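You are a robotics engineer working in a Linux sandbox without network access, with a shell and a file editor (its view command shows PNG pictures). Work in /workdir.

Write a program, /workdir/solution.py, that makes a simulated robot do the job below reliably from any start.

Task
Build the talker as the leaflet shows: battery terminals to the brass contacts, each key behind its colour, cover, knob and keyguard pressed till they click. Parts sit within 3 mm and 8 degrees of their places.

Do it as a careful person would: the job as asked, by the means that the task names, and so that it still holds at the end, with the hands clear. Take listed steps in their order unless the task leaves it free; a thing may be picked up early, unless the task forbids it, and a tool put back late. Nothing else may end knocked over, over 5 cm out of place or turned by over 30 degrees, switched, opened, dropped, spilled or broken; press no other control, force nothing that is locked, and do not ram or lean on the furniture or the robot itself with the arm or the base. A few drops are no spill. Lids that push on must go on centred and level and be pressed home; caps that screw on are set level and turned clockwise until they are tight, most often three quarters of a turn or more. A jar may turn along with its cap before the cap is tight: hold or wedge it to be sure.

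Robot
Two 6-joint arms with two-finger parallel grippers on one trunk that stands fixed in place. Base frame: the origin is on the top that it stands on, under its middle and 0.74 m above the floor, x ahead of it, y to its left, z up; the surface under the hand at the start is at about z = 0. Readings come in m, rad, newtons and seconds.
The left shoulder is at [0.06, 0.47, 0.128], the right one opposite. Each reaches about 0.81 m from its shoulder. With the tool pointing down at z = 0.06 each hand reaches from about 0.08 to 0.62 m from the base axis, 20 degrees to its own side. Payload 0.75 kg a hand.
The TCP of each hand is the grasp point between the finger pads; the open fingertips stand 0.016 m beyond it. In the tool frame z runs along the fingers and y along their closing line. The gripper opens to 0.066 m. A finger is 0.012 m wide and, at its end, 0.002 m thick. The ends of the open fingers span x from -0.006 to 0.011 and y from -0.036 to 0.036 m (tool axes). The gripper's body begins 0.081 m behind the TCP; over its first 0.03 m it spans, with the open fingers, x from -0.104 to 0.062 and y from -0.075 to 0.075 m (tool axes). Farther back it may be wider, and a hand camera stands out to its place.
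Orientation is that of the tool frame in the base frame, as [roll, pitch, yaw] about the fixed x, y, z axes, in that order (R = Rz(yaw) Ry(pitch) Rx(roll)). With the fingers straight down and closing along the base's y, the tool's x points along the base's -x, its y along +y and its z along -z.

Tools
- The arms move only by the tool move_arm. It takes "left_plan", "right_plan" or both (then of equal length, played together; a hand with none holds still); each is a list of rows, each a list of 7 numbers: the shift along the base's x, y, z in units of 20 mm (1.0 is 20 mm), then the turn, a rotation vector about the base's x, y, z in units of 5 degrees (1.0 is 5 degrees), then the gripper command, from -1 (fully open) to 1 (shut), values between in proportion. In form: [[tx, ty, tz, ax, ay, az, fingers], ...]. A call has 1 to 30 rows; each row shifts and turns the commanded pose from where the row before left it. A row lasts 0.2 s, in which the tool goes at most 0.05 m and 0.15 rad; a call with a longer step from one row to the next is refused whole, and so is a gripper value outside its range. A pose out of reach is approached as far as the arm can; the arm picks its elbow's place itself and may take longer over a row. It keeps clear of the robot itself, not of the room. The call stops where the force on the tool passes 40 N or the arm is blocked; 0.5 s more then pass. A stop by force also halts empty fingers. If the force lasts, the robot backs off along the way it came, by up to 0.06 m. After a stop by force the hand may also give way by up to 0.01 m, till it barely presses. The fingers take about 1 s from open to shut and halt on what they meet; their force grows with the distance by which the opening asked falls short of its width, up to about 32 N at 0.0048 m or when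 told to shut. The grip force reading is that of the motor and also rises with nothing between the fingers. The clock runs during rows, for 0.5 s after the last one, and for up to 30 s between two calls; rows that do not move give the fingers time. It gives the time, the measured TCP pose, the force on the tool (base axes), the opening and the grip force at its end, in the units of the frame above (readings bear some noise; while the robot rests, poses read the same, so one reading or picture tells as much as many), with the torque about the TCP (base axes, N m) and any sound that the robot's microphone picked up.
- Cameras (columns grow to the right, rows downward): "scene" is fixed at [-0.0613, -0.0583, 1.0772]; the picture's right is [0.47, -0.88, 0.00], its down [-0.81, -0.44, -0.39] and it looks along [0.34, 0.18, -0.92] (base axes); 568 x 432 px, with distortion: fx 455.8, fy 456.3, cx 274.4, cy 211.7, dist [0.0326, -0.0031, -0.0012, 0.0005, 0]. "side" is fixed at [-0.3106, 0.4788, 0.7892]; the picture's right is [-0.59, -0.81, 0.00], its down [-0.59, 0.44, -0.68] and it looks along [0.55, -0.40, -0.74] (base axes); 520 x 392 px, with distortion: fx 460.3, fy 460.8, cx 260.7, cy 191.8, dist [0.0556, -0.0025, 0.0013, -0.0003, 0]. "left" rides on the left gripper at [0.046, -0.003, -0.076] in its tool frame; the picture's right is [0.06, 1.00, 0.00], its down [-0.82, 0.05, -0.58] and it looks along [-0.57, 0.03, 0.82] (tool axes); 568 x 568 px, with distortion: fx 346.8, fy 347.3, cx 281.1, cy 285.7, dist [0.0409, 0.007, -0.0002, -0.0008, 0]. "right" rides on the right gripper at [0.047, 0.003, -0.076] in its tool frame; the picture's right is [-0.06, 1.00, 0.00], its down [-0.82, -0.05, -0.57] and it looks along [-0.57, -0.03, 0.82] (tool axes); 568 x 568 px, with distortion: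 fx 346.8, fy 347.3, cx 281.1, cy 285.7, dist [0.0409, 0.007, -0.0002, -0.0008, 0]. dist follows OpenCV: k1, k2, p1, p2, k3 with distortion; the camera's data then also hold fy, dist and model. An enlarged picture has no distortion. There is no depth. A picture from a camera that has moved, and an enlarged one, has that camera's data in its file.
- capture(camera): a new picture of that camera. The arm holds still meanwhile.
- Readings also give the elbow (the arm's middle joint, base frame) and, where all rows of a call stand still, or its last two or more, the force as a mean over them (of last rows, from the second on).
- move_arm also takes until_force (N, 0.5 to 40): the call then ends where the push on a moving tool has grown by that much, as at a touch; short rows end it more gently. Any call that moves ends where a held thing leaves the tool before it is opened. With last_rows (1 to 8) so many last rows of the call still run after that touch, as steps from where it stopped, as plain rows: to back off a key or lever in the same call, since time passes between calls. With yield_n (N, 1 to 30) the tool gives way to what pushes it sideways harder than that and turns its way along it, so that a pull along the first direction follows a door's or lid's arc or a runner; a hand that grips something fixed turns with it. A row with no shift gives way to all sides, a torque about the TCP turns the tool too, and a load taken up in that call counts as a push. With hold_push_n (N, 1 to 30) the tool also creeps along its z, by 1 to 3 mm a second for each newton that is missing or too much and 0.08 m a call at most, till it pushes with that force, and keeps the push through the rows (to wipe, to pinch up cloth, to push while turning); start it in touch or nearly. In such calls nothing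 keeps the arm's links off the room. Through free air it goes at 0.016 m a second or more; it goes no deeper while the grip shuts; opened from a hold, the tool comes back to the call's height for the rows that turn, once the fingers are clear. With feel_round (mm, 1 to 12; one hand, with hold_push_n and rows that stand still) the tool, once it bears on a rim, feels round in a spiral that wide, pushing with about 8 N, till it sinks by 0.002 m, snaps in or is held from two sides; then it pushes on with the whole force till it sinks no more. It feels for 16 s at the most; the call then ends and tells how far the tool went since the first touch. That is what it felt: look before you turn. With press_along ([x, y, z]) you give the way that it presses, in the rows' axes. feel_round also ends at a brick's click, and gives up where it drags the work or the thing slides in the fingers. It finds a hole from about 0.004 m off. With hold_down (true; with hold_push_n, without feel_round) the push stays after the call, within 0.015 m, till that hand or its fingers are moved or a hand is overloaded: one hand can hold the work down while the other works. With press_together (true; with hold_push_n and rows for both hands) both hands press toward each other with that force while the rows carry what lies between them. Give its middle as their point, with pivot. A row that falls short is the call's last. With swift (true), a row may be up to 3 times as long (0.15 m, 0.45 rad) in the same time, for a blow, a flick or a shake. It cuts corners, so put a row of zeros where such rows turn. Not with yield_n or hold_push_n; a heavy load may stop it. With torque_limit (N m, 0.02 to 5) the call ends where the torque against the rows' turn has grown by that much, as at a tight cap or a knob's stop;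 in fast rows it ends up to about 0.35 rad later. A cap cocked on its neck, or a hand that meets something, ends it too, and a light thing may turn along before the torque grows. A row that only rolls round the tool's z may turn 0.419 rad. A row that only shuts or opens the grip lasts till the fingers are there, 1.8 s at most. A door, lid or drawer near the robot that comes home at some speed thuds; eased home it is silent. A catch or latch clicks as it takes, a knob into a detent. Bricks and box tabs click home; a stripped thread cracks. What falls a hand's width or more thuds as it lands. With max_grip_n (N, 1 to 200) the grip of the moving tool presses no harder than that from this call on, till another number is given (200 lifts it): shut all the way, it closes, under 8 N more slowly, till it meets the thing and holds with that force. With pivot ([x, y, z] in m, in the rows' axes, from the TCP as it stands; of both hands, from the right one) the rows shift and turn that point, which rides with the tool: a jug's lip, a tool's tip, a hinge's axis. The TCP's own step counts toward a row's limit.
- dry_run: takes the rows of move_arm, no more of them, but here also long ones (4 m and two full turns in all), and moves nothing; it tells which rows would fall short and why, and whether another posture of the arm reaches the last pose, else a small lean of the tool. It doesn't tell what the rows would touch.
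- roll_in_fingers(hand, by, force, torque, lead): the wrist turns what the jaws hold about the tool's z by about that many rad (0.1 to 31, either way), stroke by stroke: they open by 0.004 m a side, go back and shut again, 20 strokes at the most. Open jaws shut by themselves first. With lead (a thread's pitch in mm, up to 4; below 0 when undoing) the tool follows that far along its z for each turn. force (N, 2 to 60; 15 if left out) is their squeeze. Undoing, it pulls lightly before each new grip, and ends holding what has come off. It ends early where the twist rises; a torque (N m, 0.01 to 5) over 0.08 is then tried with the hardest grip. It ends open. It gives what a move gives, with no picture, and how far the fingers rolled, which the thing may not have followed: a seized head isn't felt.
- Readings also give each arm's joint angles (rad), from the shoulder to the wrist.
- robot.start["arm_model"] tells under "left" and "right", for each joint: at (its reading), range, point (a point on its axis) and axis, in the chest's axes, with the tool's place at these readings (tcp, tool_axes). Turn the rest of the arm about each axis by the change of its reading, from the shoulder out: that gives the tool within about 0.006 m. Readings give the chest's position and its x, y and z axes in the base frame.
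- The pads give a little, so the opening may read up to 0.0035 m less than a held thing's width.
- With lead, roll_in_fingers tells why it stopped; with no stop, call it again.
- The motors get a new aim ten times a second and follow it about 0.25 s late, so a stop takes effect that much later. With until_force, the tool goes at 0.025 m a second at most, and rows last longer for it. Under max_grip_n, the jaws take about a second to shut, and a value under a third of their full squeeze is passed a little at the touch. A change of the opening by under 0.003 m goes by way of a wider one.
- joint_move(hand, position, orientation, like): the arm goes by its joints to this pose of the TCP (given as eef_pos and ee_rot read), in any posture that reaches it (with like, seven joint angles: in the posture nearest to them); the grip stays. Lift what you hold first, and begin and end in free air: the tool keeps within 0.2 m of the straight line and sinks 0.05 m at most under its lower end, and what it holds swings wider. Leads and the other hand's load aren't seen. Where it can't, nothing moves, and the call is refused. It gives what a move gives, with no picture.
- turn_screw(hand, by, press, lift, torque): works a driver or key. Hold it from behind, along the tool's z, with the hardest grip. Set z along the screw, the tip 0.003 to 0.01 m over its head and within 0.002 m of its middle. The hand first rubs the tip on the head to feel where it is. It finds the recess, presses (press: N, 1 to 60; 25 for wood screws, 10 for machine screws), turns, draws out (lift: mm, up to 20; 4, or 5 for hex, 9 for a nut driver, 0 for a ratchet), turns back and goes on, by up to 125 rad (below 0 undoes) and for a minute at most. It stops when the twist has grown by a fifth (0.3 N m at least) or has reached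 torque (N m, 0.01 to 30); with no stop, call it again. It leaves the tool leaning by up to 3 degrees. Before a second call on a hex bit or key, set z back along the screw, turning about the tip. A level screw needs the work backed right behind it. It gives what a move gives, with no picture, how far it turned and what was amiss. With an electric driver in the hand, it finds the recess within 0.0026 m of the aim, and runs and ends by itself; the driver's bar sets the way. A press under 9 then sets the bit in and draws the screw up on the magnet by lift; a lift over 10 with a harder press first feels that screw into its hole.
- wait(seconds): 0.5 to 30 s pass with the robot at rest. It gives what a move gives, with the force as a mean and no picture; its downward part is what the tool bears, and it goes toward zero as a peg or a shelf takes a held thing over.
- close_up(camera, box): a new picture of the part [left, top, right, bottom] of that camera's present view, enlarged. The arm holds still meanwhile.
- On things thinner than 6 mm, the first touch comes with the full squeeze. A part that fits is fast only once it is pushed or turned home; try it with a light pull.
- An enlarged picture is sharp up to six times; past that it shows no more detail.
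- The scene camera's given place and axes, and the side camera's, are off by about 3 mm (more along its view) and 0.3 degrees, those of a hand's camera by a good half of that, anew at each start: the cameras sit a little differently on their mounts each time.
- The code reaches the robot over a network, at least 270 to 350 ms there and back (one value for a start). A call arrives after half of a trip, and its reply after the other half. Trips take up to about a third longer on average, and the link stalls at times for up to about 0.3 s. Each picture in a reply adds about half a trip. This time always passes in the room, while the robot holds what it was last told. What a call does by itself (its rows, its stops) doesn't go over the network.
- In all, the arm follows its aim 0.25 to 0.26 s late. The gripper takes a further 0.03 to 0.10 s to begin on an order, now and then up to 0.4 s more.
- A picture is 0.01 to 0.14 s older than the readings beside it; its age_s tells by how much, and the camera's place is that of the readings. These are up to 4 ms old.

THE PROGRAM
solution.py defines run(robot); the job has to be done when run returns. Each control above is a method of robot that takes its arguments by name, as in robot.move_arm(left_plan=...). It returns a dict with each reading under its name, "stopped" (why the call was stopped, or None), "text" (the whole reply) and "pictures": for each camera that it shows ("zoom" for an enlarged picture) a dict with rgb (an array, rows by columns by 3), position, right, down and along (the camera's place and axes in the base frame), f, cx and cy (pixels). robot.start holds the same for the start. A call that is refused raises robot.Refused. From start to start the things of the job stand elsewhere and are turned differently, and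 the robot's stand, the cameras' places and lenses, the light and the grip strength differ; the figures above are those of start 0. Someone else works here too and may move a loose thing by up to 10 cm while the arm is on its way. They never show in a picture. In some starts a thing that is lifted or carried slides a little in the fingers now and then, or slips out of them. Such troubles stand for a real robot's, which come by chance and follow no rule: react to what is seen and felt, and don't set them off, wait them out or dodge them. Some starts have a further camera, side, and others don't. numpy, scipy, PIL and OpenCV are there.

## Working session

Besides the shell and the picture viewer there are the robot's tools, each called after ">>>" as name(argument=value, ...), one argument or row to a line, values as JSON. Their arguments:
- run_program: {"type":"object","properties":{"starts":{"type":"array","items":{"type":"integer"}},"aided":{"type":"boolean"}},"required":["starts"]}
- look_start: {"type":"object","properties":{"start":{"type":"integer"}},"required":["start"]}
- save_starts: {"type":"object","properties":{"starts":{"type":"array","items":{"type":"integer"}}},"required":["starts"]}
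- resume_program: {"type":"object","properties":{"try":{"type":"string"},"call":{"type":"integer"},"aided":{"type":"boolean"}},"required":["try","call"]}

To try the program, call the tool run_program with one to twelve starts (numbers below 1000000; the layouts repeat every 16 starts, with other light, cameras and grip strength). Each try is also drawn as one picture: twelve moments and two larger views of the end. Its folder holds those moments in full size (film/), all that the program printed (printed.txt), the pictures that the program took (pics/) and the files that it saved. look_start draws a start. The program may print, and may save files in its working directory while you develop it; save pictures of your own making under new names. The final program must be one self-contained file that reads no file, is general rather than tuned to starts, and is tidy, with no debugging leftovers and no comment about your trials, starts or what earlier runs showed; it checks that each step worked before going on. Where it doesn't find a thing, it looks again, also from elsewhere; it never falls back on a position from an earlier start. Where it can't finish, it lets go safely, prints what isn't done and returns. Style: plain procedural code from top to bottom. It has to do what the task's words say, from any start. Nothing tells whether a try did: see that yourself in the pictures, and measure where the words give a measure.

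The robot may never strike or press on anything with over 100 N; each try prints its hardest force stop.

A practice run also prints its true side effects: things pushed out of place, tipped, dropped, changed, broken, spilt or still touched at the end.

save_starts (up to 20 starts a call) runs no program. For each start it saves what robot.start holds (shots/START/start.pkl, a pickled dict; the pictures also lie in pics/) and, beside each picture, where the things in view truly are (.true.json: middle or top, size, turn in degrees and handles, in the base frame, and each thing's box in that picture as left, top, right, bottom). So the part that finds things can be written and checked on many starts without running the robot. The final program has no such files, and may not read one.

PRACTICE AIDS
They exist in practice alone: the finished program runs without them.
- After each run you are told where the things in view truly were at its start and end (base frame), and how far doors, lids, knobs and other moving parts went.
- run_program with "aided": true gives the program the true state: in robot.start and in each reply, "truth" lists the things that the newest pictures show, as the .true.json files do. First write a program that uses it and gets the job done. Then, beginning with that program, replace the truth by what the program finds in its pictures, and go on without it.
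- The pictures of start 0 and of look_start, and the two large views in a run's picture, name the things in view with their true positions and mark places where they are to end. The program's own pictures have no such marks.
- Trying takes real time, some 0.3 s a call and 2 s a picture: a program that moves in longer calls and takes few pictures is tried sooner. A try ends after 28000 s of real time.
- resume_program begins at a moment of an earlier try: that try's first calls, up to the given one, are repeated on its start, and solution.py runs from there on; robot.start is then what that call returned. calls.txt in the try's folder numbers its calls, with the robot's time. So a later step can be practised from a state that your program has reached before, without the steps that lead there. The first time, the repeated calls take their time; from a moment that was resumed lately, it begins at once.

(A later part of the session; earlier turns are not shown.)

```bash
cd /workdir && ls && wc -l src/*.py dev.py && cat mk.sh && cat src/a_geometry.py src/b_models.py
```

```text
ba.py
ba2.py
ba3.py
ba4.py
ba5.py
ba6.py
dev.py
ed.py
exp14.py
exp2.py
exp20.py
exp3.py
exp4.py
exp5.py
exp6.py
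exp7.py
exp8.py
fits5.pkl
fits5b.pkl
lg.sh
lib.py
mk.sh
mont.py
o1.txt
o2.txt
old_b_models.py
ortho.py
pics
rows.pkl
runs
sets.py
shots
slides.py
sm.py
sm.sh
solution.py
src
src_020
src_024
stack.py
start0
t1.py
t10.py
t11.py
t12.py
t13.py
t14.py
t15.py
t16.py
t17.py
t18.py
t19.py
t2.py
t20.py
t21.py
t22.py
t3.py
t4.py
t5.py
t6.py
t7.py
t8.py
t9.py
vw.py
  198 src/a_geometry.py
  123 src/b_models.py
  226 src/c_vision.py
  153 src/c_vision2.py
   93 src/c_vision3.py
   72 src/d_kinematics.py
  213 src/e_motion.py
  290 src/f_looking.py
  102 src/g_planning.py
  284 src/h_steps.py
   68 dev.py
 1822 total
cd /workdir; cat src/*.py $1 dev.py > solution.py; python3 -c "import solution"; date
"""Builds the talker: battery, speaker, cover, knob, switches, keys and keyguard.

Every part and the base have a model made of boxes and cylinders. The models' edges are
fitted to the pictures: the fixed cameras tell where things lie, and a hand's camera tells
where the held part is with respect to its seat. Poses are 4 x 4 matrices, lengths metres.
"""
import itertools

import cv2
import numpy as np
from scipy.spatial import ConvexHull
from scipy.spatial.transform import Rotation

MM = 0.001
DEG = np.pi / 180
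UP = np.array([0.0, 0.0, 1.0])


# ---------------------------------------------------------------- poses

def make_pose(position=(0, 0, 0), turn=(0, 0, 0)):
    pose = np.eye(4)
    pose[:3, :3] = cv2.Rodrigues(np.array(turn, float))[0]
    pose[:3, 3] = position
    return pose


def flat_pose(x, y, z=0.0, yaw=0.0):
    return make_pose((x, y, z), (0, 0, yaw))


def inverse(pose):
    back = np.eye(4)
    back[:3, :3] = pose[:3, :3].T
    back[:3, 3] = -pose[:3, :3].T @ pose[:3, 3]
    return back


def carry(pose, points):
    return np.asarray(points) @ pose[:3, :3].T + pose[:3, 3]


def nudged(pose, step):
    """The pose shifted by step[:3] and turned about its own origin by step[3:]."""
    moved = make_pose(turn=step[3:]) @ pose
    moved[:3, 3] = pose[:3, 3] + step[:3]
    return moved


def raised(pose, height):
    return make_pose((0, 0, height)) @ pose


def gap(start, end):
    """The step that `nudged` needs to take one pose to the other."""
    turn = Rotation.from_matrix(end[:3, :3] @ start[:3, :3].T).as_rotvec()
    return np.r_[end[:3, 3] - start[:3, 3], turn]


def lever(offset):
    """Turns a step about one point into the same step about a point at this offset from it."""
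    rates = np.eye(6)
    rates[:3, 3:] = np.cross(np.eye(3), offset).T
    return rates


def yaw_of(pose):
    return np.arctan2(pose[1, 0], pose[0, 0])


def tilt_of(pose):
    return np.arccos(np.clip(pose[2, 2], -1, 1))


def wrap(angle, period=2 * np.pi):
    return (angle + period / 2) % period - period / 2


def unit(vectors):
    return vectors / np.maximum(np.linalg.norm(vectors, axis=-1, keepdims=True), 1e-12)


# ---------------------------------------------------------------- solids
# A solid is convex but for upright bores. Each row of its "edges" holds a point on an edge,
# the normals of the two faces that meet there and the radius that the edge is rounded with.

def ring_edges(x, y, z, radius, outward, upward, bevel, spacing):
    count = max(16, int(2 * np.pi * radius / spacing))
    rows = []
    for angle in np.arange(count) * 2 * np.pi / count:
        c, s = np.cos(angle), np.sin(angle)
        rows.append([x + radius * c, y + radius * s, z, outward * c, outward * s, 0, 0, 0, upward, bevel])
    return rows


def box(middle, size, heights, colour, bevel=0.0, bores=(), spacing=2.5):
    """An upright box, given in millimetres; bores are (x, y, diameter)."""
    centre = np.array([*middle, np.mean(heights)]) * MM
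    half = np.array([*size, heights[1] - heights[0]]) * MM / 2
    axes, edges = np.eye(3), []
    for a, b, c in ((0, 1, 2), (1, 0, 2), (2, 0, 1)):
        reach = half[a] - (bevel + 1.0) * MM
        if reach <= 0:
            continue
        for sb in (-1, 1) if half[b] > 0.1 * MM else (1,):
            for sc in (-1, 1) if half[c] > 0.1 * MM else (1,):
                for along in np.linspace(-reach, reach, int(2 * reach / (spacing * MM)) + 2):
                    point = centre + along * axes[a] + sb * half[b] * axes[b] + sc * half[c] * axes[c]
                    edges.append([*point, *(sb * axes[b]), *(sc * axes[c]), bevel * MM])
    bores = [(x * MM, y * MM, d * MM / 2) for x, y, d in bores]
    for x, y, radius in bores:
        edges += ring_edges(x, y, heights[1] * MM, radius, -1, 1, 0, spacing * MM)
        edges += ring_edges(x, y, heights[0] * MM, radius, -1, -1, 0, spacing * MM)
    return {"normals": np.r_[axes, -axes], "limits": np.r_[centre + half, half - centre], "round": None,
            "bores": bores, "colour": np.array(colour, float), "edges": np.array(edges)}


def cylinder(middle, diameter, heights, colour, bevel=0.0, bore=0.0, spacing=2.5):
    """An upright cylinder or tube, given in millimetres."""
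    x, y, radius = middle[0] * MM, middle[1] * MM, diameter * MM / 2
    low, high = heights[0] * MM, heights[1] * MM
    edges = []
    for z, upward in ((high, 1), (low, -1)) if high - low > 0.2 * MM else ((high, 1),):
        edges += ring_edges(x, y, z, radius, 1, upward, bevel * MM, spacing * MM)
        if bore:
            edges += ring_edges(x, y, z, bore * MM / 2, -1, upward, bevel * MM, spacing * MM)
    return {"normals": np.array([UP, -UP]), "limits": np.array([high, -low]), "round": (x, y, radius),
            "bores": [(x, y, bore * MM / 2)] if bore else [], "colour": np.array(colour, float),
            "edges": np.array(edges)}


def hull(corners, colour=(np.nan,) * 3, lines=()):
    """A convex shape given by its corners in millimetres; `lines` are the pairs of corners to be fitted.

    Without a colour it only hides what lies behind it.
    """
    corners = np.array(corners, float) * MM
    planes = np.unique(ConvexHull(corners).equations.round(9), axis=0)
    edges = []
    for a, b in lines:
        faces = planes[np.argsort(np.abs(planes[:, :3] @ (corners[a] + corners[b]) / 2 + planes[:, 3]))[:2], :3]
        edges += [[*(corners[a] + share * (corners[b] - corners[a])), *faces.ravel(), 0]
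                  for share in np.linspace(0.1, 0.9, 14)]
    return {"normals": planes[:, :3], "limits": -planes[:, 3], "round": None, "bores": [],
            "colour": np.array(colour, float), "edges": np.array(edges).reshape(-1, 10)}


def cross_circle(origin, rays, circle):
    """Where rays enter and leave an endless upright cylinder."""
    offset = origin[:2] - circle[:2]
    a = np.maximum((rays[:, :2] ** 2).sum(1), 1e-12)
    b = rays[:, :2] @ offset
    square = b * b - a * (offset @ offset - circle[2] ** 2)
    root = np.sqrt(np.maximum(square, 0))
    return np.where(square > 0, (-b - root) / a, np.inf), np.where(square > 0, (root - b) / a, -np.inf)


def cast_rays(bodies, origin, rays):
    """Distance and expected colour along unit rays, for bodies given as (solids, pose)."""
    depth = np.full(len(rays), np.inf)
    colour = np.tile(np.array(WOOD, float), (len(rays), 1))
    for solids, pose in bodies:
        start, ways = carry(inverse(pose), origin), rays @ pose[:3, :3]
        for solid in solids:
            rate = ways @ solid["normals"].T
            rate[np.abs(rate) < 1e-12] = 1e-12
            reach = (solid["limits"] - solid["normals"] @ start) / rate
            entries = np.where(rate < 0, reach, -np.inf)
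            enter, leave = entries.max(1), np.where(rate > 0, reach, np.inf).min(1)
            lit = solid["normals"][entries.argmax(1)] @ pose[2, :3] > 0.4
            if solid["round"]:
                first, last = cross_circle(start, ways, solid["round"])
                lit &= enter > first
                enter, leave = np.maximum(enter, first), np.minimum(leave, last)
            for bore in solid["bores"]:
                first, last = cross_circle(start, ways, bore)
                inside = (first < enter) & (enter < last)
                lit &= ~inside
                enter = np.where(inside, last, enter)
            hit = (enter < leave) & (leave > 0) & (enter < depth)
            depth[hit] = enter[hit]
            colour[hit] = solid["colour"] * np.where(lit[hit], 1.0, SIDE_SHADE)[:, None]
    return depth, colour


def distance_to(bodies, points):
    """How far each point lies outside the nearest of the bodies."""
    nearest = np.full(len(points), np.inf)
    for solids, pose in bodies:
        local = carry(inverse(pose), points)
        for solid in solids:
            outside = local @ solid["normals"].T - solid["limits"]
            if solid["round"]:
                outside = np.c_[outside, np.linalg.norm(local[:, :2] - solid["round"][:2], axis=1) - solid["round"][2]]
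            nearest = np.minimum(nearest, np.linalg.norm(np.maximum(outside, 0), axis=1) + np.minimum(outside.max(1), 0))
    return nearest


# ---------------------------------------------------------------- the kit
# Each thing's origin is the middle of its underside. The base's x runs from the labels to the
# back and its y from the red label to the blue one; a long part's x runs along it.

WOOD = (185, 145, 90)
SLATE, GREY, WHITE, BLACK = (80, 80, 82), (175, 172, 165), (205, 195, 180), (42, 40, 38)
STEEL, BRASS, YELLOW, TEAL = (150, 140, 128), (185, 130, 30), (225, 170, 35), (50, 125, 85)
HOLLOW = (85, 65, 40)
KEY_COLOURS = {"blue": (50, 95, 170), "green": (55, 140, 65), "red": (195, 50, 42)}
SIDE_SHADE = 0.7

FLOOR = 10.0
FRONT_ROW, BACK_ROW, LABEL_ROW = -23.9, 42.15, -63.8
KEY_PLACES = (68.0, 0.0, -68.0)
BATTERY_Y, SPEAKER_Y, SHAFT_Y = 58.0, -18.0, -74.0


def frame(x, y, size, top):
    walls = []
    for sign in (-1, 1):
        walls.append(box((x + sign * (size[0] - 2.9) / 2, y), (2.9, size[1]), (FLOOR, top), GREY, 1.1))
        walls.append(box((x, y + sign * (size[1] - 2.9) / 2), (size[0], 2.9), (FLOOR, top), GREY, 1.1))
    return walls


def base_solids(labels):
    solids = [box((0, 0), (149.5, 223.5), (2.5, FLOOR), SLATE, 2.7, spacing=4)]
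    for label, y in zip(labels, KEY_PLACES):
        solids.append(box((LABEL_ROW, y), (15.7, 57.0), (10.9, 11.0), KEY_COLOURS[label]))
        solids += frame(FRONT_ROW, y, (28.8, 28.8), 16.7)
    solids += frame(BACK_ROW, BATTERY_Y, (24.8, 55.7), 18.4)
    solids.append(box((BACK_ROW, 30.7), (13.2, 3.5), (18, 34.1), BRASS, 0.8))
    solids.append(cylinder((BACK_ROW, SPEAKER_Y), 47.4, (FLOOR, 16.2), GREY, 1.0, 41.0))
    for diameter, heights in ((16, (FLOOR, 21.9)), (9, (21.9, 40.4)), (6, (40.4, 54.6))):
        solids.append(cylinder((BACK_ROW, SHAFT_Y), diameter, heights, STEEL, 0.5))
    return solids + [box((x, y), (50.6, 6.0), (8, 17.0), GREY, 1.5)
                     for x in (FRONT_ROW, BACK_ROW) for y in (-101.6, 101.6)]


def battery_solids():
    solids = [box((0, 0), (45.2, 17.0), (0, 26.4), TEAL, 1.1, spacing=1.5)]
    solids += [box((16.3, y), (11.1, 0.1), (1.5, 25.0), WHITE, spacing=6) for y in (-8.55, 8.55)]
    return solids + [box((24.1, 0), (3.4, 5.5), (z - 3.5, z + 3.5), STEEL, 1.5) for z in (6.9, 19.6)]


def make_kind(solids, size, tint, symmetry, grips=(), entry=0.0, snaps=False, roughness=1):
    """`symmetry` is the turn that leaves a thing looking the same, in degrees; 0 for a round one.

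    Each of its `grips`, the best first, is the width that the fingers close on, the height of their tips
    above its underside and the turns at which they can do so. A part may first touch its seat at the
    height `entry` above it. `roughness` widens the fit's tolerance.
    """
    return {"solids": solids, "size": np.array(size) * MM, "tint": tint, "symmetry": symmetry * DEG,
            "corners": np.concatenate([solid["edges"][:, :3] for solid in solids]),
            "grips": grips, "entry": entry * MM, "snaps": snaps, "roughness": roughness}


ACROSS, SQUARELY, ANY_WAY = (0, 180), (0, 90, 180, 270), range(0, 360, 15)
LEAFLET = [(x, y, z) for x in (-210, 210) for y, z in ((-30, 0), (29, 105), (120, 262), (162, 0))]
KINDS = {
    "base": make_kind(base_solids(KEY_COLOURS), (150, 224, 10), "slate", 360),
    "leaflet": make_kind([hull(LEAFLET, WHITE, ((0, 4), (0, 1), (4, 5)))], (420, 60, 0), "white", 360, roughness=2),
    "battery": make_kind(battery_solids(), (45, 17.5, 26.5), "green", 360, [(17.2, 12, ACROSS), (17.2, 19, ACROSS)], 21),
    "speaker": make_kind([cylinder((0, 0), 40.0, (0, 19.3), STEEL, 0.3, spacing=2),
                          cylinder((0, 0), 37.0, (19.6, 19.7), BLACK, 0.01, spacing=1.2)],
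                         (40, 40, 20), "black", 0, [(40, 8.5, ANY_WAY)], 6.5),
    "cover": make_kind([box((0, 0), (216, 58.1), (0, 34), WHITE, 0.3),
                        cylinder((73.8, 0), 9.6, (34, 34.1), BLACK, spacing=1)],
                       (216, 58, 34), "white", 360, [(58, 16, ACROSS)], 14, snaps=True),
    "knob": make_kind([cylinder((0, 0), 21.0, (0, 9), BLACK, 0.3, spacing=1),
                       cylinder((0, 0), 22.3, (9, 19), BLACK, 0.3, spacing=0.7)],
                      (22, 22, 19), "black", 0, [(22.5, 6, ANY_WAY), (22.5, 12, ANY_WAY)], 11, snaps=True, roughness=2.5),
    "switch": make_kind([box((0, 0), (21.8, 21.8), (0, 16), BLACK, 0.85, spacing=1.2),
                         cylinder((0, 0), 9.1, (16, 25.4), YELLOW, 0.85, spacing=0.8)],
                        (22, 22, 16), "black", 90, [(22, 8, SQUARELY), (9, 18, ANY_WAY)], 7),
    "keyguard": make_kind([box((0, 0), (216, 58.1), (0, 28), WHITE, 0.3)] +
                          [cylinder((x, 0), 42.1, (28, 28.1), HOLLOW) for x in KEY_PLACES],
                          (216, 58, 28), "white", 180, [(58, 20.5, ACROSS)], 16, snaps=True),
}
KINDS.update({f"{name} key": make_kind([cylinder((0, 0), 46.3, (0, 1.5), colour, 0.3, spacing=1.5),
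                                        cylinder((0, 0), 40.1, (0.5, 24.4), colour, 3.0, spacing=1.5)],
                                       (43, 43, 25), name, 0, [(39.6, 10, ANY_WAY)], 9)
              for name, colour in KEY_COLOURS.items()})


# ---------------------------------------------------------------- the gripper

FULL_OPENING = 66 * MM
FINGERTIP = np.array([3.5, 0, 16]) * MM
PAD = np.array([3.5, 0, 11]) * MM


def taper(*sections):
    """The corners of a shape whose sections are given as (z, span in x, span in y)."""
    return np.array([(x, y, z) for z, xs, ys in sections for x in xs for y in ys], float)


FINGER_END = taper((16, (-0.9, 9.1), (0, 1.7)), (-10, (-8.1, 14.5), (1.45, 11.9)))
FINGER_SHADES = (taper((17, (-2, 10), (-0.8, 3)), (-70, (-30, 24), (0.5, 39))),
                 taper((-49, (-40, 24), (8, 75)), (-95, (-60, 24), (8, 75))))
FINGERS = {side: [hull(corners * (1, side, 1)) for corners in FINGER_SHADES] for side in (-1, 1)}
FINGER_POINTS = np.concatenate([taper((z, (-1 - 0.3 * (16 - z), 4, 9 + 0.2 * (16 - z)), (0, 2 + 0.4 * (16 - z))))
                                for z in (16, 8, 0, -10, -22, -35, -50)]) * MM
BODY_POINTS = taper((-70, (62,), (-15, 15)), (-75, (-30, 0, 30), (-85, -40, 40, 85)), (-110, (-30, 30, 75), (-40, 40)),
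                    (-110, (-30, 30), (-85, 85)), (-81, (-104, -70), (-20, 20)), (-120, (-130,), (-25, 25)),
                    (-170, (-45, 45), (-45, 45)), (-235, (-40, 40), (-40, 40))) * MM


def gripper_points(tool, opening):
    """Points on the outside of the fingers, and on that of the gripper's body."""
    finger = FINGER_POINTS + (0, opening / 2, 0)
    return carry(tool, np.r_[finger, finger * (1, -1, 1)]), carry(tool, BODY_POINTS)


def pointing_down(yaw, pitch=0.0):
    """The tool's turn with its camera facing along `yaw`; a negative pitch swings the fingers that way."""
    return flat_pose(0, 0, 0, yaw) @ make_pose(turn=(0, np.pi + pitch, 0))


def finger_bodies(tool, opening):
    return [(solids, tool @ make_pose((0, side * opening / 2, 0))) for side, solids in FINGERS.items()]
```

```bash
cd /workdir && cat src/c_vision.py
```

```text
# ---------------------------------------------------------------- fitting models to pictures

def make_view(picture):
    """A picture without distortion, with its camera's pose and lens."""
    pose = np.eye(4)
    axes = np.array([picture["right"], picture["down"], picture["along"]], float).T
    pose[:3, :3] = Rotation.from_matrix(axes).as_matrix()
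    pose[:3, 3] = picture["position"]
    f, centre = picture["f"], np.array([picture["cx"], picture["cy"]])
    image = np.asarray(picture["rgb"], np.float32)
    if picture.get("dist") is not None:
        lens = np.array([[f, 0, centre[0]], [0, picture.get("fy", f), centre[1]], [0, 0, 1]])
        plain = np.array([[f, 0, centre[0]], [0, f, centre[1]], [0, 0, 1]])
        maps = cv2.initUndistortRectifyMap(lens, np.array(picture["dist"], float), None, plain,
                                           image.shape[1::-1], cv2.CV_32FC1)
        image = cv2.remap(image, *maps, cv2.INTER_CUBIC, borderMode=cv2.BORDER_REPLICATE)
    return {"image": image, "pose": pose, "f": f, "centre": centre, "fingers": []}


def fingers_in(view):
    """The fingers that hide a part of a hand's view; the view keeps them in its camera's frame."""
    return [(solids, view["pose"] @ pose) for solids, pose in view["fingers"]]


def to_pixels(view, points):
    seen = carry(inverse(view["pose"]), points)
    return view["centre"] + view["f"] * seen[..., :2] / np.maximum(seen[..., 2:], 1e-4)


def to_rays(view, pixels):
    flat = (np.asarray(pixels, float) - view["centre"]) / view["f"]
    return unit(np.concatenate([flat, np.ones_like(flat[..., :1])], -1)) @ view["pose"][:3, :3].T


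def on_level(view, pixels, height):
    """Where the pixels' rays meet the level plane at that height."""
    rays, eye = to_rays(view, pixels), view["pose"][:3, 3]
    return eye + rays * (height - eye[2]) / np.minimum(rays[..., 2:], -1e-3)


def in_picture(view, pixels, margin=4):
    size = np.array(view["image"].shape[1::-1])
    return ((pixels > margin) & (pixels < size - 1 - margin)).all(-1)


def sample(image, pixels):
    pixels = np.asarray(pixels, np.float32)
    return cv2.remap(image, pixels[..., 0], pixels[..., 1], cv2.INTER_LINEAR, borderMode=cv2.BORDER_REPLICATE)


def flank_edges(solid, eye):
    """The two lines along which a cylinder's side turns away from the eye."""
    x, y, radius = solid["round"]
    high, low = solid["limits"] * (1, -1)
    offset = eye[:2] - (x, y)
    margin = solid["edges"][0, 9] + 0.7 * MM
    if np.linalg.norm(offset) <= radius or high - low < 2 * margin + MM:
        return np.zeros((0, 10))
    rows = []
    for sign in (-1, 1):
        angle = np.arctan2(offset[1], offset[0]) + sign * np.arccos(radius / np.linalg.norm(offset))
        faces = [f(angle + side) for side in (-0.1, 0.1) for f in (np.cos, np.sin, np.zeros_like)]
        for z in np.arange(low + margin, high - margin, 1.5 * MM):
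            rows.append([x + radius * np.cos(angle), y + radius * np.sin(angle), z, *faces, 0])
    return np.array(rows)


def edge_points(solids, eye):
    """A body's edge rows, where each rounded edge appears from the eye, and how crisp it is (0: turned away)."""
    rows = np.concatenate([s["edges"] for s in solids] + [flank_edges(s, eye) for s in solids if s["round"]])
    corner, first, second, bevel = rows[:, :3], rows[:, 3:6], rows[:, 6:9], rows[:, 9:]
    sight = unit(eye - corner)
    facing = np.stack([(first * sight).sum(1), (second * sight).sum(1)], 1)
    outline = facing.min(1) <= 0
    grazing = unit(first * np.abs(facing[:, 1:]) + second * np.abs(facing[:, :1]))
    points = corner + bevel * (np.where(outline[:, None], grazing, unit(first + second)) - first - second)
    crisp = np.where(outline | (bevel[:, 0] == 0), 1.0, 0.15) * (facing.max(1) > 0)
    return rows, points, crisp


def visible_edges(view, solids, pose, others):
    """The points of a body's edges that the view should show, with the change of colour across them."""
    eye = carry(inverse(pose), view["pose"][:3, 3])
    rows, points, crisp = edge_points(solids, eye)
    keep = (crisp > 0) & in_picture(view, to_pixels(view, carry(pose, points)), 12)
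    rows, points, crisp = rows[keep], points[keep], crisp[keep]
    corner, tangents = rows[:, :3], unit(np.cross(rows[:, 3:6], rows[:, 6:9]))
    pixels = to_pixels(view, carry(pose, corner))
    along = to_pixels(view, carry(pose, corner + 0.1 * MM * tangents)) - pixels
    across = unit(along)[:, ::-1] * (1, -1)
    distance = np.linalg.norm(eye - corner, axis=1)
    beside = np.concatenate([pixels - 1.5 * across, pixels + 1.5 * across, pixels])
    bodies = [(solids, pose)] + others + fingers_in(view)
    depth, colour = cast_rays(bodies, view["pose"][:3, 3], to_rays(view, beside))
    depth, colour = depth.reshape(3, -1), colour.reshape(3, -1, 3)
    change = np.nan_to_num(colour[1] - colour[0])
    keep = (depth[2] > distance - 0.4 * MM) & (depth[:2].min(0) > distance * (1 - 8 / view["f"]) - 2 * MM)
    keep &= np.linalg.norm(change, axis=1) > 25
    keep &= np.linalg.norm(along, axis=1) > 0.02 * MM * view["f"] / distance
    in_shadow = (rows[:, 8] < -0.5) & (depth[:2].max(0) < distance + 3 * MM)
    crisp = np.where(in_shadow, 0.2, crisp)
    return {"points": points[keep], "across": across[keep], "change": change[keep], "crisp": crisp[keep]}


def edge_strength(slopes, change):
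    """How well measured colour slopes agree with the expected changes of colour."""
    agreeing = (slopes * unit(change)).sum(-1)
    return np.maximum(agreeing, 0) ** 2 / (np.linalg.norm(slopes, axis=-1) + 1e-3)


def find_edges(view, edges, pose, reach):
    """For each edge point: how many pixels off the picture's edge lies, and how strong it is."""
    pixels = to_pixels(view, carry(pose, edges["points"]))
    steps = np.arange(-reach - 1.5, reach + 1.6, 0.5)
    sideways = edges["across"][:, ::-1] * (1, -1)
    lines = pixels[:, None] + steps[None, :, None] * edges["across"][:, None]
    profile = np.mean([sample(view["image"], lines + k * sideways[:, None]) for k in (-1.5, 0, 1.5)], 0)
    slopes = (profile[:, 4:] + profile[:, 3:-1] - profile[:, 1:-3] - profile[:, :-4]) / 3
    strength, steps = edge_strength(slopes, edges["change"][:, None]), steps[3:-3]
    before, middle, after = strength[:, :-2], strength[:, 1:-1], strength[:, 2:]
    peaks = np.where((middle >= before) & (middle > after), middle, 0)
    rows, best = np.arange(len(pixels)), (peaks / (1 + (steps / reach) ** 2)).argmax(1)
    a, b, c = before[rows, best], middle[rows, best], after[rows, best]
    offsets = steps[best] + 0.25 * np.clip((a - c) / np.minimum(a - 2 * b + c, -1e-6), -1, 1)
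    return offsets, peaks[rows, best]


def edge_slopes(view, edges, pose):
    """How many pixels each edge point moves across its edge for a step of the body's pose."""
    places = carry(pose, edges["points"])
    seen = carry(inverse(view["pose"]), places)
    across = edges["across"]
    pull = np.c_[across, -(across * seen[:, :2]).sum(1) / seen[:, 2]] * view["f"] / seen[:, 2:]
    pull = pull @ view["pose"][:3, :3].T
    return np.c_[pull, np.cross(places - pose[:3, 3], pull)]


def narrowing(widest, roughness=1):
    """How many pixels off the edges are sought, round by round."""
    return [max(reach, 2 * roughness) for reach in (20, 16, 12, 8, 5, 3, 2) if reach <= widest]


def measure_edges(views, solids, pose, others, reach):
    """A body's edge points in all the views, each with what `find_edges` and `edge_slopes` tell of it; or None."""
    parts = []
    for view in views:
        edges = visible_edges(view, solids, pose, others)
        if len(edges["points"]) >= 8:
            edges["offsets"], edges["strength"] = find_edges(view, edges, pose, reach)
            parts.append({**edges, "slopes": edge_slopes(view, edges, pose)})
    return {key: np.concatenate([part[key] for part in parts]) for key in parts[0]} if parts else None


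def fit_pose(views, solids, pose, others, spread, reaches, expected=None):
    """Moves a body onto its edges in the views. `spread` tells how far it may lie from `expected`.

    Gives the pose, the share of edge points that match, their number and the pose's uncertainty.
    """
    expected = pose if expected is None else expected
    spread = np.asarray(spread, float)
    stiffness = np.diag(spread ** -2) if spread.ndim == 1 else np.linalg.inv(spread)
    for reach in reaches:
        edges = measure_edges(views, solids, pose, others, reach)
        if edges is None:
            return {"pose": pose, "match": 0.0, "count": 0, "variance": np.linalg.inv(stiffness)}
        offsets, strength, slopes = edges["offsets"], edges["strength"], edges["slopes"]
        trust = np.clip(strength / 12, 0, 1) ** 2 * edges["crisp"]
        step, pull = np.zeros(6), stiffness @ gap(pose, expected)
        for width in np.geomspace(reach, max(0.2 * reach, 0.3 * reaches[-1]), 6):
            weights = trust / (1 + ((offsets - slopes @ step) / width) ** 2) ** 2
            normal = slopes.T @ (slopes * weights[:, None]) + stiffness
            step = np.linalg.solve(normal, slopes.T @ (weights * offsets) + pull)
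        pose = nudged(pose, step)
    matched = (np.abs(offsets - slopes @ step) < 0.6 * reaches[-1]) & (strength > 3)
    plain = edges["crisp"] * np.minimum(np.linalg.norm(edges["change"], axis=1) / 100, 1) ** 2
    return {"pose": pose, "match": plain @ matched / plain.sum(), "count": int(matched.sum()),
            "variance": np.linalg.inv(normal)}


def outline_share(view, solids, pose, others):
    """At how much of a body's outline the view shows an edge of whatever colours, as far as that tells its height."""
    edges = visible_edges(view, solids, pose, others)
    if len(edges["points"]) < 8:
        return 0.0
    pixels = to_pixels(view, carry(pose, edges["points"]))
    before, after = sample(view["image"], [pixels - 2.5 * edges["across"], pixels + 2.5 * edges["across"]])
    offsets, strength = find_edges(view, {**edges, "change": after - before}, pose, 3)
    weights = edges["crisp"] * np.abs(edge_slopes(view, edges, pose)[:, 2])
    return np.average((np.abs(offsets) < 1.5) & (strength > 2.5), weights=weights)


def best_shift(view, edges, pose, reach, blur):
    """The shift of a body's picture, up to `reach` pixels, that lays its edges best on those seen."""
    chosen = np.flatnonzero(edges["crisp"] > 0.15)
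    chosen = chosen[::len(chosen) // 250 + 1]
    if len(chosen) < 6:
        return 0.0, np.zeros(2)
    pixels = to_pixels(view, carry(pose, edges["points"][chosen]))
    low = np.maximum(pixels.min(0) - reach - 3 * blur, 0).astype(int)
    high = (pixels.max(0) + reach + 3 * blur).astype(int)
    smooth = cv2.GaussianBlur(view["image"][low[1]:high[1], low[0]:high[0]], (0, 0), blur)
    across, change = edges["across"][chosen].astype(np.float32), edges["change"][chosen].astype(np.float32)
    images = [cv2.Sobel(smooth, cv2.CV_32F, *order, scale=blur / 8) for order in ((1, 0), (0, 1))]
    steps, scores = np.arange(-np.ceil(reach / blur), np.ceil(reach / blur) + 1) * blur, []
    shifts = np.stack(np.meshgrid(steps, steps), -1)
    for row in shifts:
        shifted = pixels + row[:, None]
        slopes = sum(sample(image, shifted - low) * across[:, k:k + 1] for k, image in enumerate(images))
        strength = edge_strength(slopes, change) * in_picture(view, shifted, 0)
        scores.append((strength / (strength + 15)).mean(1))
    return np.max(scores), shifts.reshape(-1, 2)[np.argmax(scores)]


def search_pose(view, solids, guesses, others, reach, blur):
    """Slides each guessed pose over its level and gives the one that suits the view best."""
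    best_score, best_pose = -1.0, guesses[0]
    for pose in guesses:
        edges = visible_edges(view, solids, pose, others)
        score, shift = best_shift(view, edges, pose, reach, blur)
        if score > max(best_score, 0):
            middle = carry(pose, edges["points"].mean(0))
            moved = on_level(view, to_pixels(view, middle) + shift, middle[2])
            best_score, best_pose = score, make_pose(moved - middle) @ pose
    return best_pose
```

```bash
cd /workdir && cat src/c_vision2.py src/c_vision3.py
```

```text
# ---------------------------------------------------------------- finding things on the table

TABLE = np.array([[-0.08, -0.64], [0.76, 0.64]])
CELL = 2 * MM
SEARCH_TURNS = {"base": (-4, 4, 176, 184), "leaflet": (-2, 0, 2), "battery": range(0, 360, 10),
                "cover": (-4, 4, 176, 184), "switch": range(0, 90, 15), "keyguard": (-4, 4)}


def tints_of(colours):
    """Which plain colours these are, once the table's wood reads as WOOD."""
    r, g, b = np.moveaxis(np.asarray(colours) + 4.0, -1, 0)
    light, neutral = (r + g + b) / 3, (b > 0.66 * r) & (b < 1.4 * r) & (g < 1.25 * r)
    return {"red": (r > 1.9 * g) & (r > 1.9 * b), "green": (g > 1.12 * r) & (g > 1.12 * b) & (g > 45),
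            "blue": (b > 1.5 * r) & (b > 1.2 * g) & (b > 55), "yellow": (b < 0.42 * g) & (r < 1.6 * g) & (g > 100) & (r > g),
            "black": (light < 68) & (b > 0.56 * r) & (b < 1.5 * r) & (g < 1.3 * r),
            "slate": neutral & (light > 45) & (light < 125), "white": neutral & (light > 125)}


def balance(view):
    """Scales a view's colours so that the table reads as WOOD, and sorts its pixels by tint."""
    if "tints" not in view:
        few = view["image"][::5, ::5].reshape(-1, 3)
        r, g, b = few.T
        wooden = (r > 1.02 * g) & (r < 1.6 * g) & (b > 0.42 * g) & (b < 0.78 * g) & (g > 45)
        gains = np.array(WOOD) / np.median(few[wooden], 0) if wooden.sum() > 200 else np.ones(3)
        view["colours"] = cv2.GaussianBlur(view["image"], (0, 0), 0.8) * gains.astype(np.float32)
        view["tints"] = tints_of(view["colours"])
    return view["tints"]


def likely_places(view, kind, area, count):
    """The poses in the area at which a patch of the kind's colour and shape lies, the likeliest first."""
    tints, size = balance(view), kind["size"]
    patch = tints[kind["tint"]] | tints["yellow"] if kind is KINDS["switch"] else tints[kind["tint"]]
    margin = size[:2].max() / 2 + 10 * MM
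    xs, ys = (np.arange(low - margin, high + margin, CELL) for low, high in area.T)
    grid = np.stack([*np.meshgrid(xs, ys, indexing="ij"), np.full((len(xs), len(ys)), 0.8 * size[2])], -1)
    pixels = to_pixels(view, grid)
    plan = sample(patch.astype(np.float32), pixels) * in_picture(view, pixels)
    steps = np.arange(-int(margin / CELL), int(margin / CELL) + 1) * CELL
    dx, dy = np.meshgrid(steps, steps, indexing="ij")
    yaws = np.arange(0, np.pi, 7.5 * DEG) if size[0] != size[1] else np.zeros(1)
    if kind is KINDS["leaflet"]:
        yaws = np.arange(-135, -44, 3) * DEG
    scores = []
    for yaw in yaws:
        along, across = dx * np.cos(yaw) + dy * np.sin(yaw), dy * np.cos(yaw) - dx * np.sin(yaw)
        outside = np.maximum(np.abs(along) - size[0] / 2, np.abs(across) - size[1] / 2)
        if len(yaws) == 1:
            outside = np.hypot(along, across) - size[0] / 2
        for x, y, radius in (solid["round"] for solid in kind["solids"] if tuple(solid["colour"]) == HOLLOW):
            outside = np.maximum(outside, radius - np.hypot(along - x, across - y))
        inner, outer = outside < -MM, (outside > 4 * MM) & (outside < 10 * MM)
        if kind is KINDS["leaflet"]:
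            outer = outer * (across < 0) * np.where(np.abs(along) > size[0] / 2, 5, 1)
        scores.append(cv2.filter2D(plan, -1, (inner / inner.sum() - outer / outer.sum()).astype(np.float32)))
    turn, scores = np.argmax(scores, 0), np.max(scores, 0)
    scores[~((grid[..., :2] > area[0]) & (grid[..., :2] < area[1])).all(-1)] = 0
    places = []
    while len(places) < count and scores.max() > 0.2:
        at = np.unravel_index(scores.argmax(), scores.shape)
        places.append(flat_pose(*grid[at][:2], 0, yaws[turn[at]]))
        scores[np.linalg.norm(grid - grid[at], axis=-1) < 20 * MM + 0.25 * size[:2].max()] = 0
    return places


def pixels_around(view, kind, pose):
    """An even spread of pixels over the place that a thing takes in the view."""
    corners = to_pixels(view, carry(pose, kind["corners"]))
    low = np.maximum(corners.min(0) - 6, 3)
    high = np.maximum(np.minimum(corners.max(0) + 6, np.array(view["image"].shape[1::-1]) - 4), low + 1)
    step = max(1.0, np.sqrt(np.prod(high - low) / 9000))
    return np.stack(np.meshgrid(*(np.arange(a, b, step) for a, b in zip(low, high))), -1).reshape(-1, 2)


def expected_colours(view, kind, pose, others, pixels):
    """The colours that these pixels should have, and which of them show the thing itself."""
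    eye, rays = view["pose"][:3, 3], to_rays(view, pixels)
    depth, colours = cast_rays([(kind["solids"], pose)], eye, rays)
    hidden = cast_rays(others + fingers_in(view), eye, rays)[0] < depth
    colours[hidden] = np.nan
    return colours, np.isfinite(depth) & ~hidden


def colour_match(view, kind, pose, others):
    """The share of a thing's upper faces that has the right tint; of several tints, the worst."""
    balance(view)
    pixels = pixels_around(view, kind, pose)
    colours, shown = expected_colours(view, kind, pose, others, pixels)
    seen, shares = tints_of(sample(view["colours"], pixels[None])[0]), []
    for colour in {tuple(solid["colour"]) for solid in kind["solids"]}:
        chosen = shown & (colours == colour).all(1)
        names = [name for name in (kind["tint"], "yellow") if tints_of(colour)[name] and colour != BRASS]
        if chosen.sum() > 12 and names:
            shares.append(seen[names[0]][chosen].mean() - 4 * (kind is KINDS["knob"]) * seen["yellow"][chosen].mean())
        elif chosen.sum() > 12 and colour == HOLLOW:
            shares.append(min(1.0, 1.5 * (1 - seen["white"][chosen].mean())))
        elif colour == YELLOW:
            shares.append(0.0)
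    return min(shares, default=0.0)


def right_way_round(view, kind, pose, others):
    """From -1 to 1: how much better the view suits this pose than the same one turned end for end."""
    balance(view)
    turned = pose @ flat_pose(0, 0, 0, np.pi)
    pixels = np.concatenate([pixels_around(view, kind, p) for p in (pose, turned)])
    options = [expected_colours(view, kind, p, others, pixels)[0] for p in (pose, turned)]
    tint = kind["tint"] if kind is not KINDS["base"] else "red"
    this, other = (tints_of(colours)[tint] for colours in options)
    telling = (this != other) & np.isfinite(options[0] + options[1]).all(1)
    if not telling.any():
        return 0.0
    seen = tints_of(sample(view["colours"], pixels[None, telling])[0])[tint]
    return (2.0 * (seen == this[telling]) - 1).sum() / (telling.sum() + 15)


def find_things(view, name, others, area=TABLE, count=4, slack=1.0):
    """The things of a kind that stand in an area of the table, the best match first.

    `slack` scales how far the view's own height and tilt may be off.
    """
    kind, found = KINDS[name], []
    spread = np.array([10 * MM, 10 * MM, slack * MM, 0.3 * slack * DEG, 0.3 * slack * DEG, 10 * DEG])
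    for place in likely_places(view, kind, area, count):
        scale = view["f"] / np.linalg.norm(place[:3, 3] - view["pose"][:3, 3])
        reach = scale * (6 * MM + 0.08 * kind["size"].max())
        guesses = [place @ flat_pose(0, 0, 0, turn * DEG) for turn in SEARCH_TURNS.get(name, (0,))]
        blur = max(1, round(reach / 8))
        pose = search_pose(view, kind["solids"], guesses, others, reach, blur)
        fit = fit_pose([view], kind["solids"], pose, others, spread, (2 + 3 * blur, 2 + 2 * blur, 2 + blur, 3, 2))
        if name in ("battery", "cover") and fit["match"] > 0.3 and right_way_round(view, kind, fit["pose"], others) < 0:
            fit = fit_pose([view], kind["solids"], fit["pose"] @ flat_pose(0, 0, 0, np.pi), others, spread, (4, 3, 2))
        fit["colour"] = colour_match(view, kind, fit["pose"], others) if fit["count"] > 12 else 0.0
        found.append(fit)
    return sorted(found, key=lambda fit: -fit["match"] - fit["colour"])


def join_tiles(picture, tiles, zoom):
    """One large view from enlarged parts of a fixed camera's picture, each as bright as the whole."""
    view = make_view(picture)
    image = cv2.resize(view["image"], None, fx=zoom, fy=zoom)
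    view.update(f=view["f"] * zoom, centre=(view["centre"] + 0.5) * zoom - 0.5, image=image)
    for tile in tiles:
        scale = view["f"] / tile["f"]
        shift = view["centre"] - scale * np.array([tile["cx"], tile["cy"]])
        laid = cv2.warpAffine(np.asarray(tile["rgb"], np.float32), np.c_[scale * np.eye(2), shift],
                              image.shape[1::-1], borderValue=(np.nan,) * 3)
        shown = np.isfinite(laid).all(-1)
        image[shown] = laid[shown] * np.median((image[shown] + 1) / (laid[shown] + 1), 0)
    return view


# ---------------------------------------------------------------- finding a part that lies any way up

def unlikeness(seen, expected):
    """From 0 to 1: how unlike colours are, with allowance for shade."""
    ratios = np.log((np.maximum(seen, 0) + 12) / (np.asarray(expected) + 12))
    light = ratios.mean(-1, keepdims=True)
    return np.minimum((light[..., 0] / 0.55) ** 2 + ((ratios - light) ** 2).sum(-1) / 0.3 ** 2, 1)


def evidence_in(view, kind, others, step=3):
    """On a coarse grid of pixels: how much better each of a part's solids explains the view than what is known to be there."""
    balance(view)
    pixels = np.stack(np.meshgrid(*(np.arange(0, size, step) for size in view["image"].shape[1::-1])), -1)
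    seen = sample(view["colours"], pixels)
    depth, known = cast_rays(others + fingers_in(view), view["pose"][:3, 3], to_rays(view, pixels.reshape(-1, 2)))
    surprise = cv2.erode(np.nan_to_num(unlikeness(seen, known.reshape(seen.shape))), np.ones((2, 2)))
    gains = [surprise - unlikeness(seen, 0.85 * solid["colour"]) for solid in kind["solids"]]
    # Steel mirrors its surroundings and a hole shows them, so neither tells against a part.
    gains = [np.maximum(gain, 0) if tuple(solid["colour"]) in (STEEL, HOLLOW) else gain
             for solid, gain in zip(kind["solids"], gains)]
    return {"view": view, "step": step, "depth": depth.reshape(surprise.shape), "gains": np.array(gains)}


def skin_of(kind, dice, count=240):
    """Points spread over a part's surface, with their normals and the number of the solid that each lies on."""
    body = [(kind["solids"], np.eye(4))]
    points = dice.uniform(kind["corners"].min(0) - MM, kind["corners"].max(0) + MM, (200 * count, 3))
    points = points[np.abs(distance_to(body, points) - 0.2 * MM) < 0.15 * MM][:count]
    normals = unit(np.stack([distance_to(body, points + step) - distance_to(body, points) for step in np.eye(3) * 1e-6], 1))
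    return points, normals, np.argmin([distance_to([([solid], np.eye(4))], points) for solid in kind["solids"]], 0)


def colour_scores(evidence, skin, poses):
    """For many poses of a part at once: the mean evidence over the surface that the views would show of it."""
    points, normals, solids = skin
    turns = poses[:, :3, :3].transpose(0, 2, 1)
    places, normals, scores = points @ turns + poses[:, None, :3, 3], normals @ turns, 0.0
    for seen in evidence:
        rays = places - seen["view"]["pose"][:3, 3]
        distance = np.linalg.norm(rays, axis=-1)
        cells = np.clip(to_pixels(seen["view"], places) / seen["step"] + 0.5, 0, np.array(seen["depth"].shape[::-1]) - 1)
        columns, rows = np.moveaxis(cells.astype(int), -1, 0)
        shown = np.maximum(-(rays * normals).sum(-1) / distance, 0) * (distance < seen["depth"][rows, columns] + 2 * MM)
        scores = scores + 4 * (shown * seen["gains"][solids, rows, columns]).mean(1) / len(evidence)
    return scores - (places[..., 2] < -2 * MM).mean(1)


def jostled(poses, middle, shifts, turns):
    """Poses turned about a point of their own and shifted, each in its own way."""
    moved = poses.copy()
    moved[:, :3, :3] = Rotation.from_rotvec(turns).as_matrix() @ poses[:, :3, :3]
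    moved[:, :3, 3] += shifts + (poses - moved)[:, :3, :3] @ middle
    return moved


def likely_poses(evidence, kind, skin, last, dice, count=60, brood=25):
    """Tries poses all around the last known one, and improves the best of them by ever smaller chance steps."""
    middle, tumbling = kind["size"] * UP / 2, 0.15 if kind["size"].max() > 0.1 else 2.0
    poses = jostled(np.tile(raised(last, -last[2, 3]), (12000, 1, 1)), middle,
                    np.c_[dice.normal(0, 45 * MM, (12000, 2)), dice.uniform(0, 55 * MM, 12000)],
                    dice.normal(0, tumbling, (12000, 3)))
    scores = np.concatenate([colour_scores(evidence, skin, some) for some in np.split(poses, 8)])
    poses = poses[np.argsort(-scores)[:count]]
    for size in np.geomspace(1, 0.08, 24):
        sizes = size * np.tile(np.linspace(0, 1, brood), count)[:, None]
        steps = dice.normal(0, 1, (2, count * brood, 3)) * sizes
        poses = jostled(np.repeat(poses, brood, 0), middle, 8 * MM * steps[0], min(2 * tumbling, 0.8) * steps[1])
        scores = colour_scores(evidence, skin, poses).reshape(count, brood)
        poses = poses.reshape(count, brood, 4, 4)[np.arange(count), scores.argmax(1)]
    return poses[np.argsort(-scores.max(1))]


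def look_alike(kind, first, second):
    between = inverse(first) @ second
    turn = abs(wrap(yaw_of(between), kind["symmetry"] or DEG))
    return np.linalg.norm(between[:3, 3]) < 8 * MM and max(tilt_of(between), turn) < 20 * DEG


def find_fallen(views, kind, others, last):
    """The pose of a part that lies any way up near its last known one, from several views of the place; or None."""
    dice = np.random.default_rng(0)
    evidence, skin = [evidence_in(view, kind, others) for view in views], skin_of(kind, dice)
    guesses, fits = [], []
    for pose in likely_poses(evidence, kind, skin, last, dice):
        if len(guesses) < 12 and not any(look_alike(kind, pose, other) for other in guesses):
            guesses.append(pose)
            fit = fit_pose(views, kind["solids"], pose, others, [5 * MM] * 3 + [15 * DEG] * 3, (12, 8, 8, 5, 5, 3, 2))
            fits.append({**fit, "colour": colour_scores(evidence, skin, fit["pose"][None])[0]})
    best = max(fits, key=lambda fit: fit["match"] + fit["colour"] + 0.03 * fit["pose"][2, 2])
    LOG('FALLEN', [(round(f["match"], 2), round(f["colour"], 2), round(tilt_of(f["pose"]) / DEG)) for f in sorted(fits, key=lambda fit: -fit["match"] - fit["colour"])[:3]], best["pose"][:3, 3] * 1000)
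    return best["pose"] if best["match"] > 0.5 and best["colour"] > 0.12 else None
```

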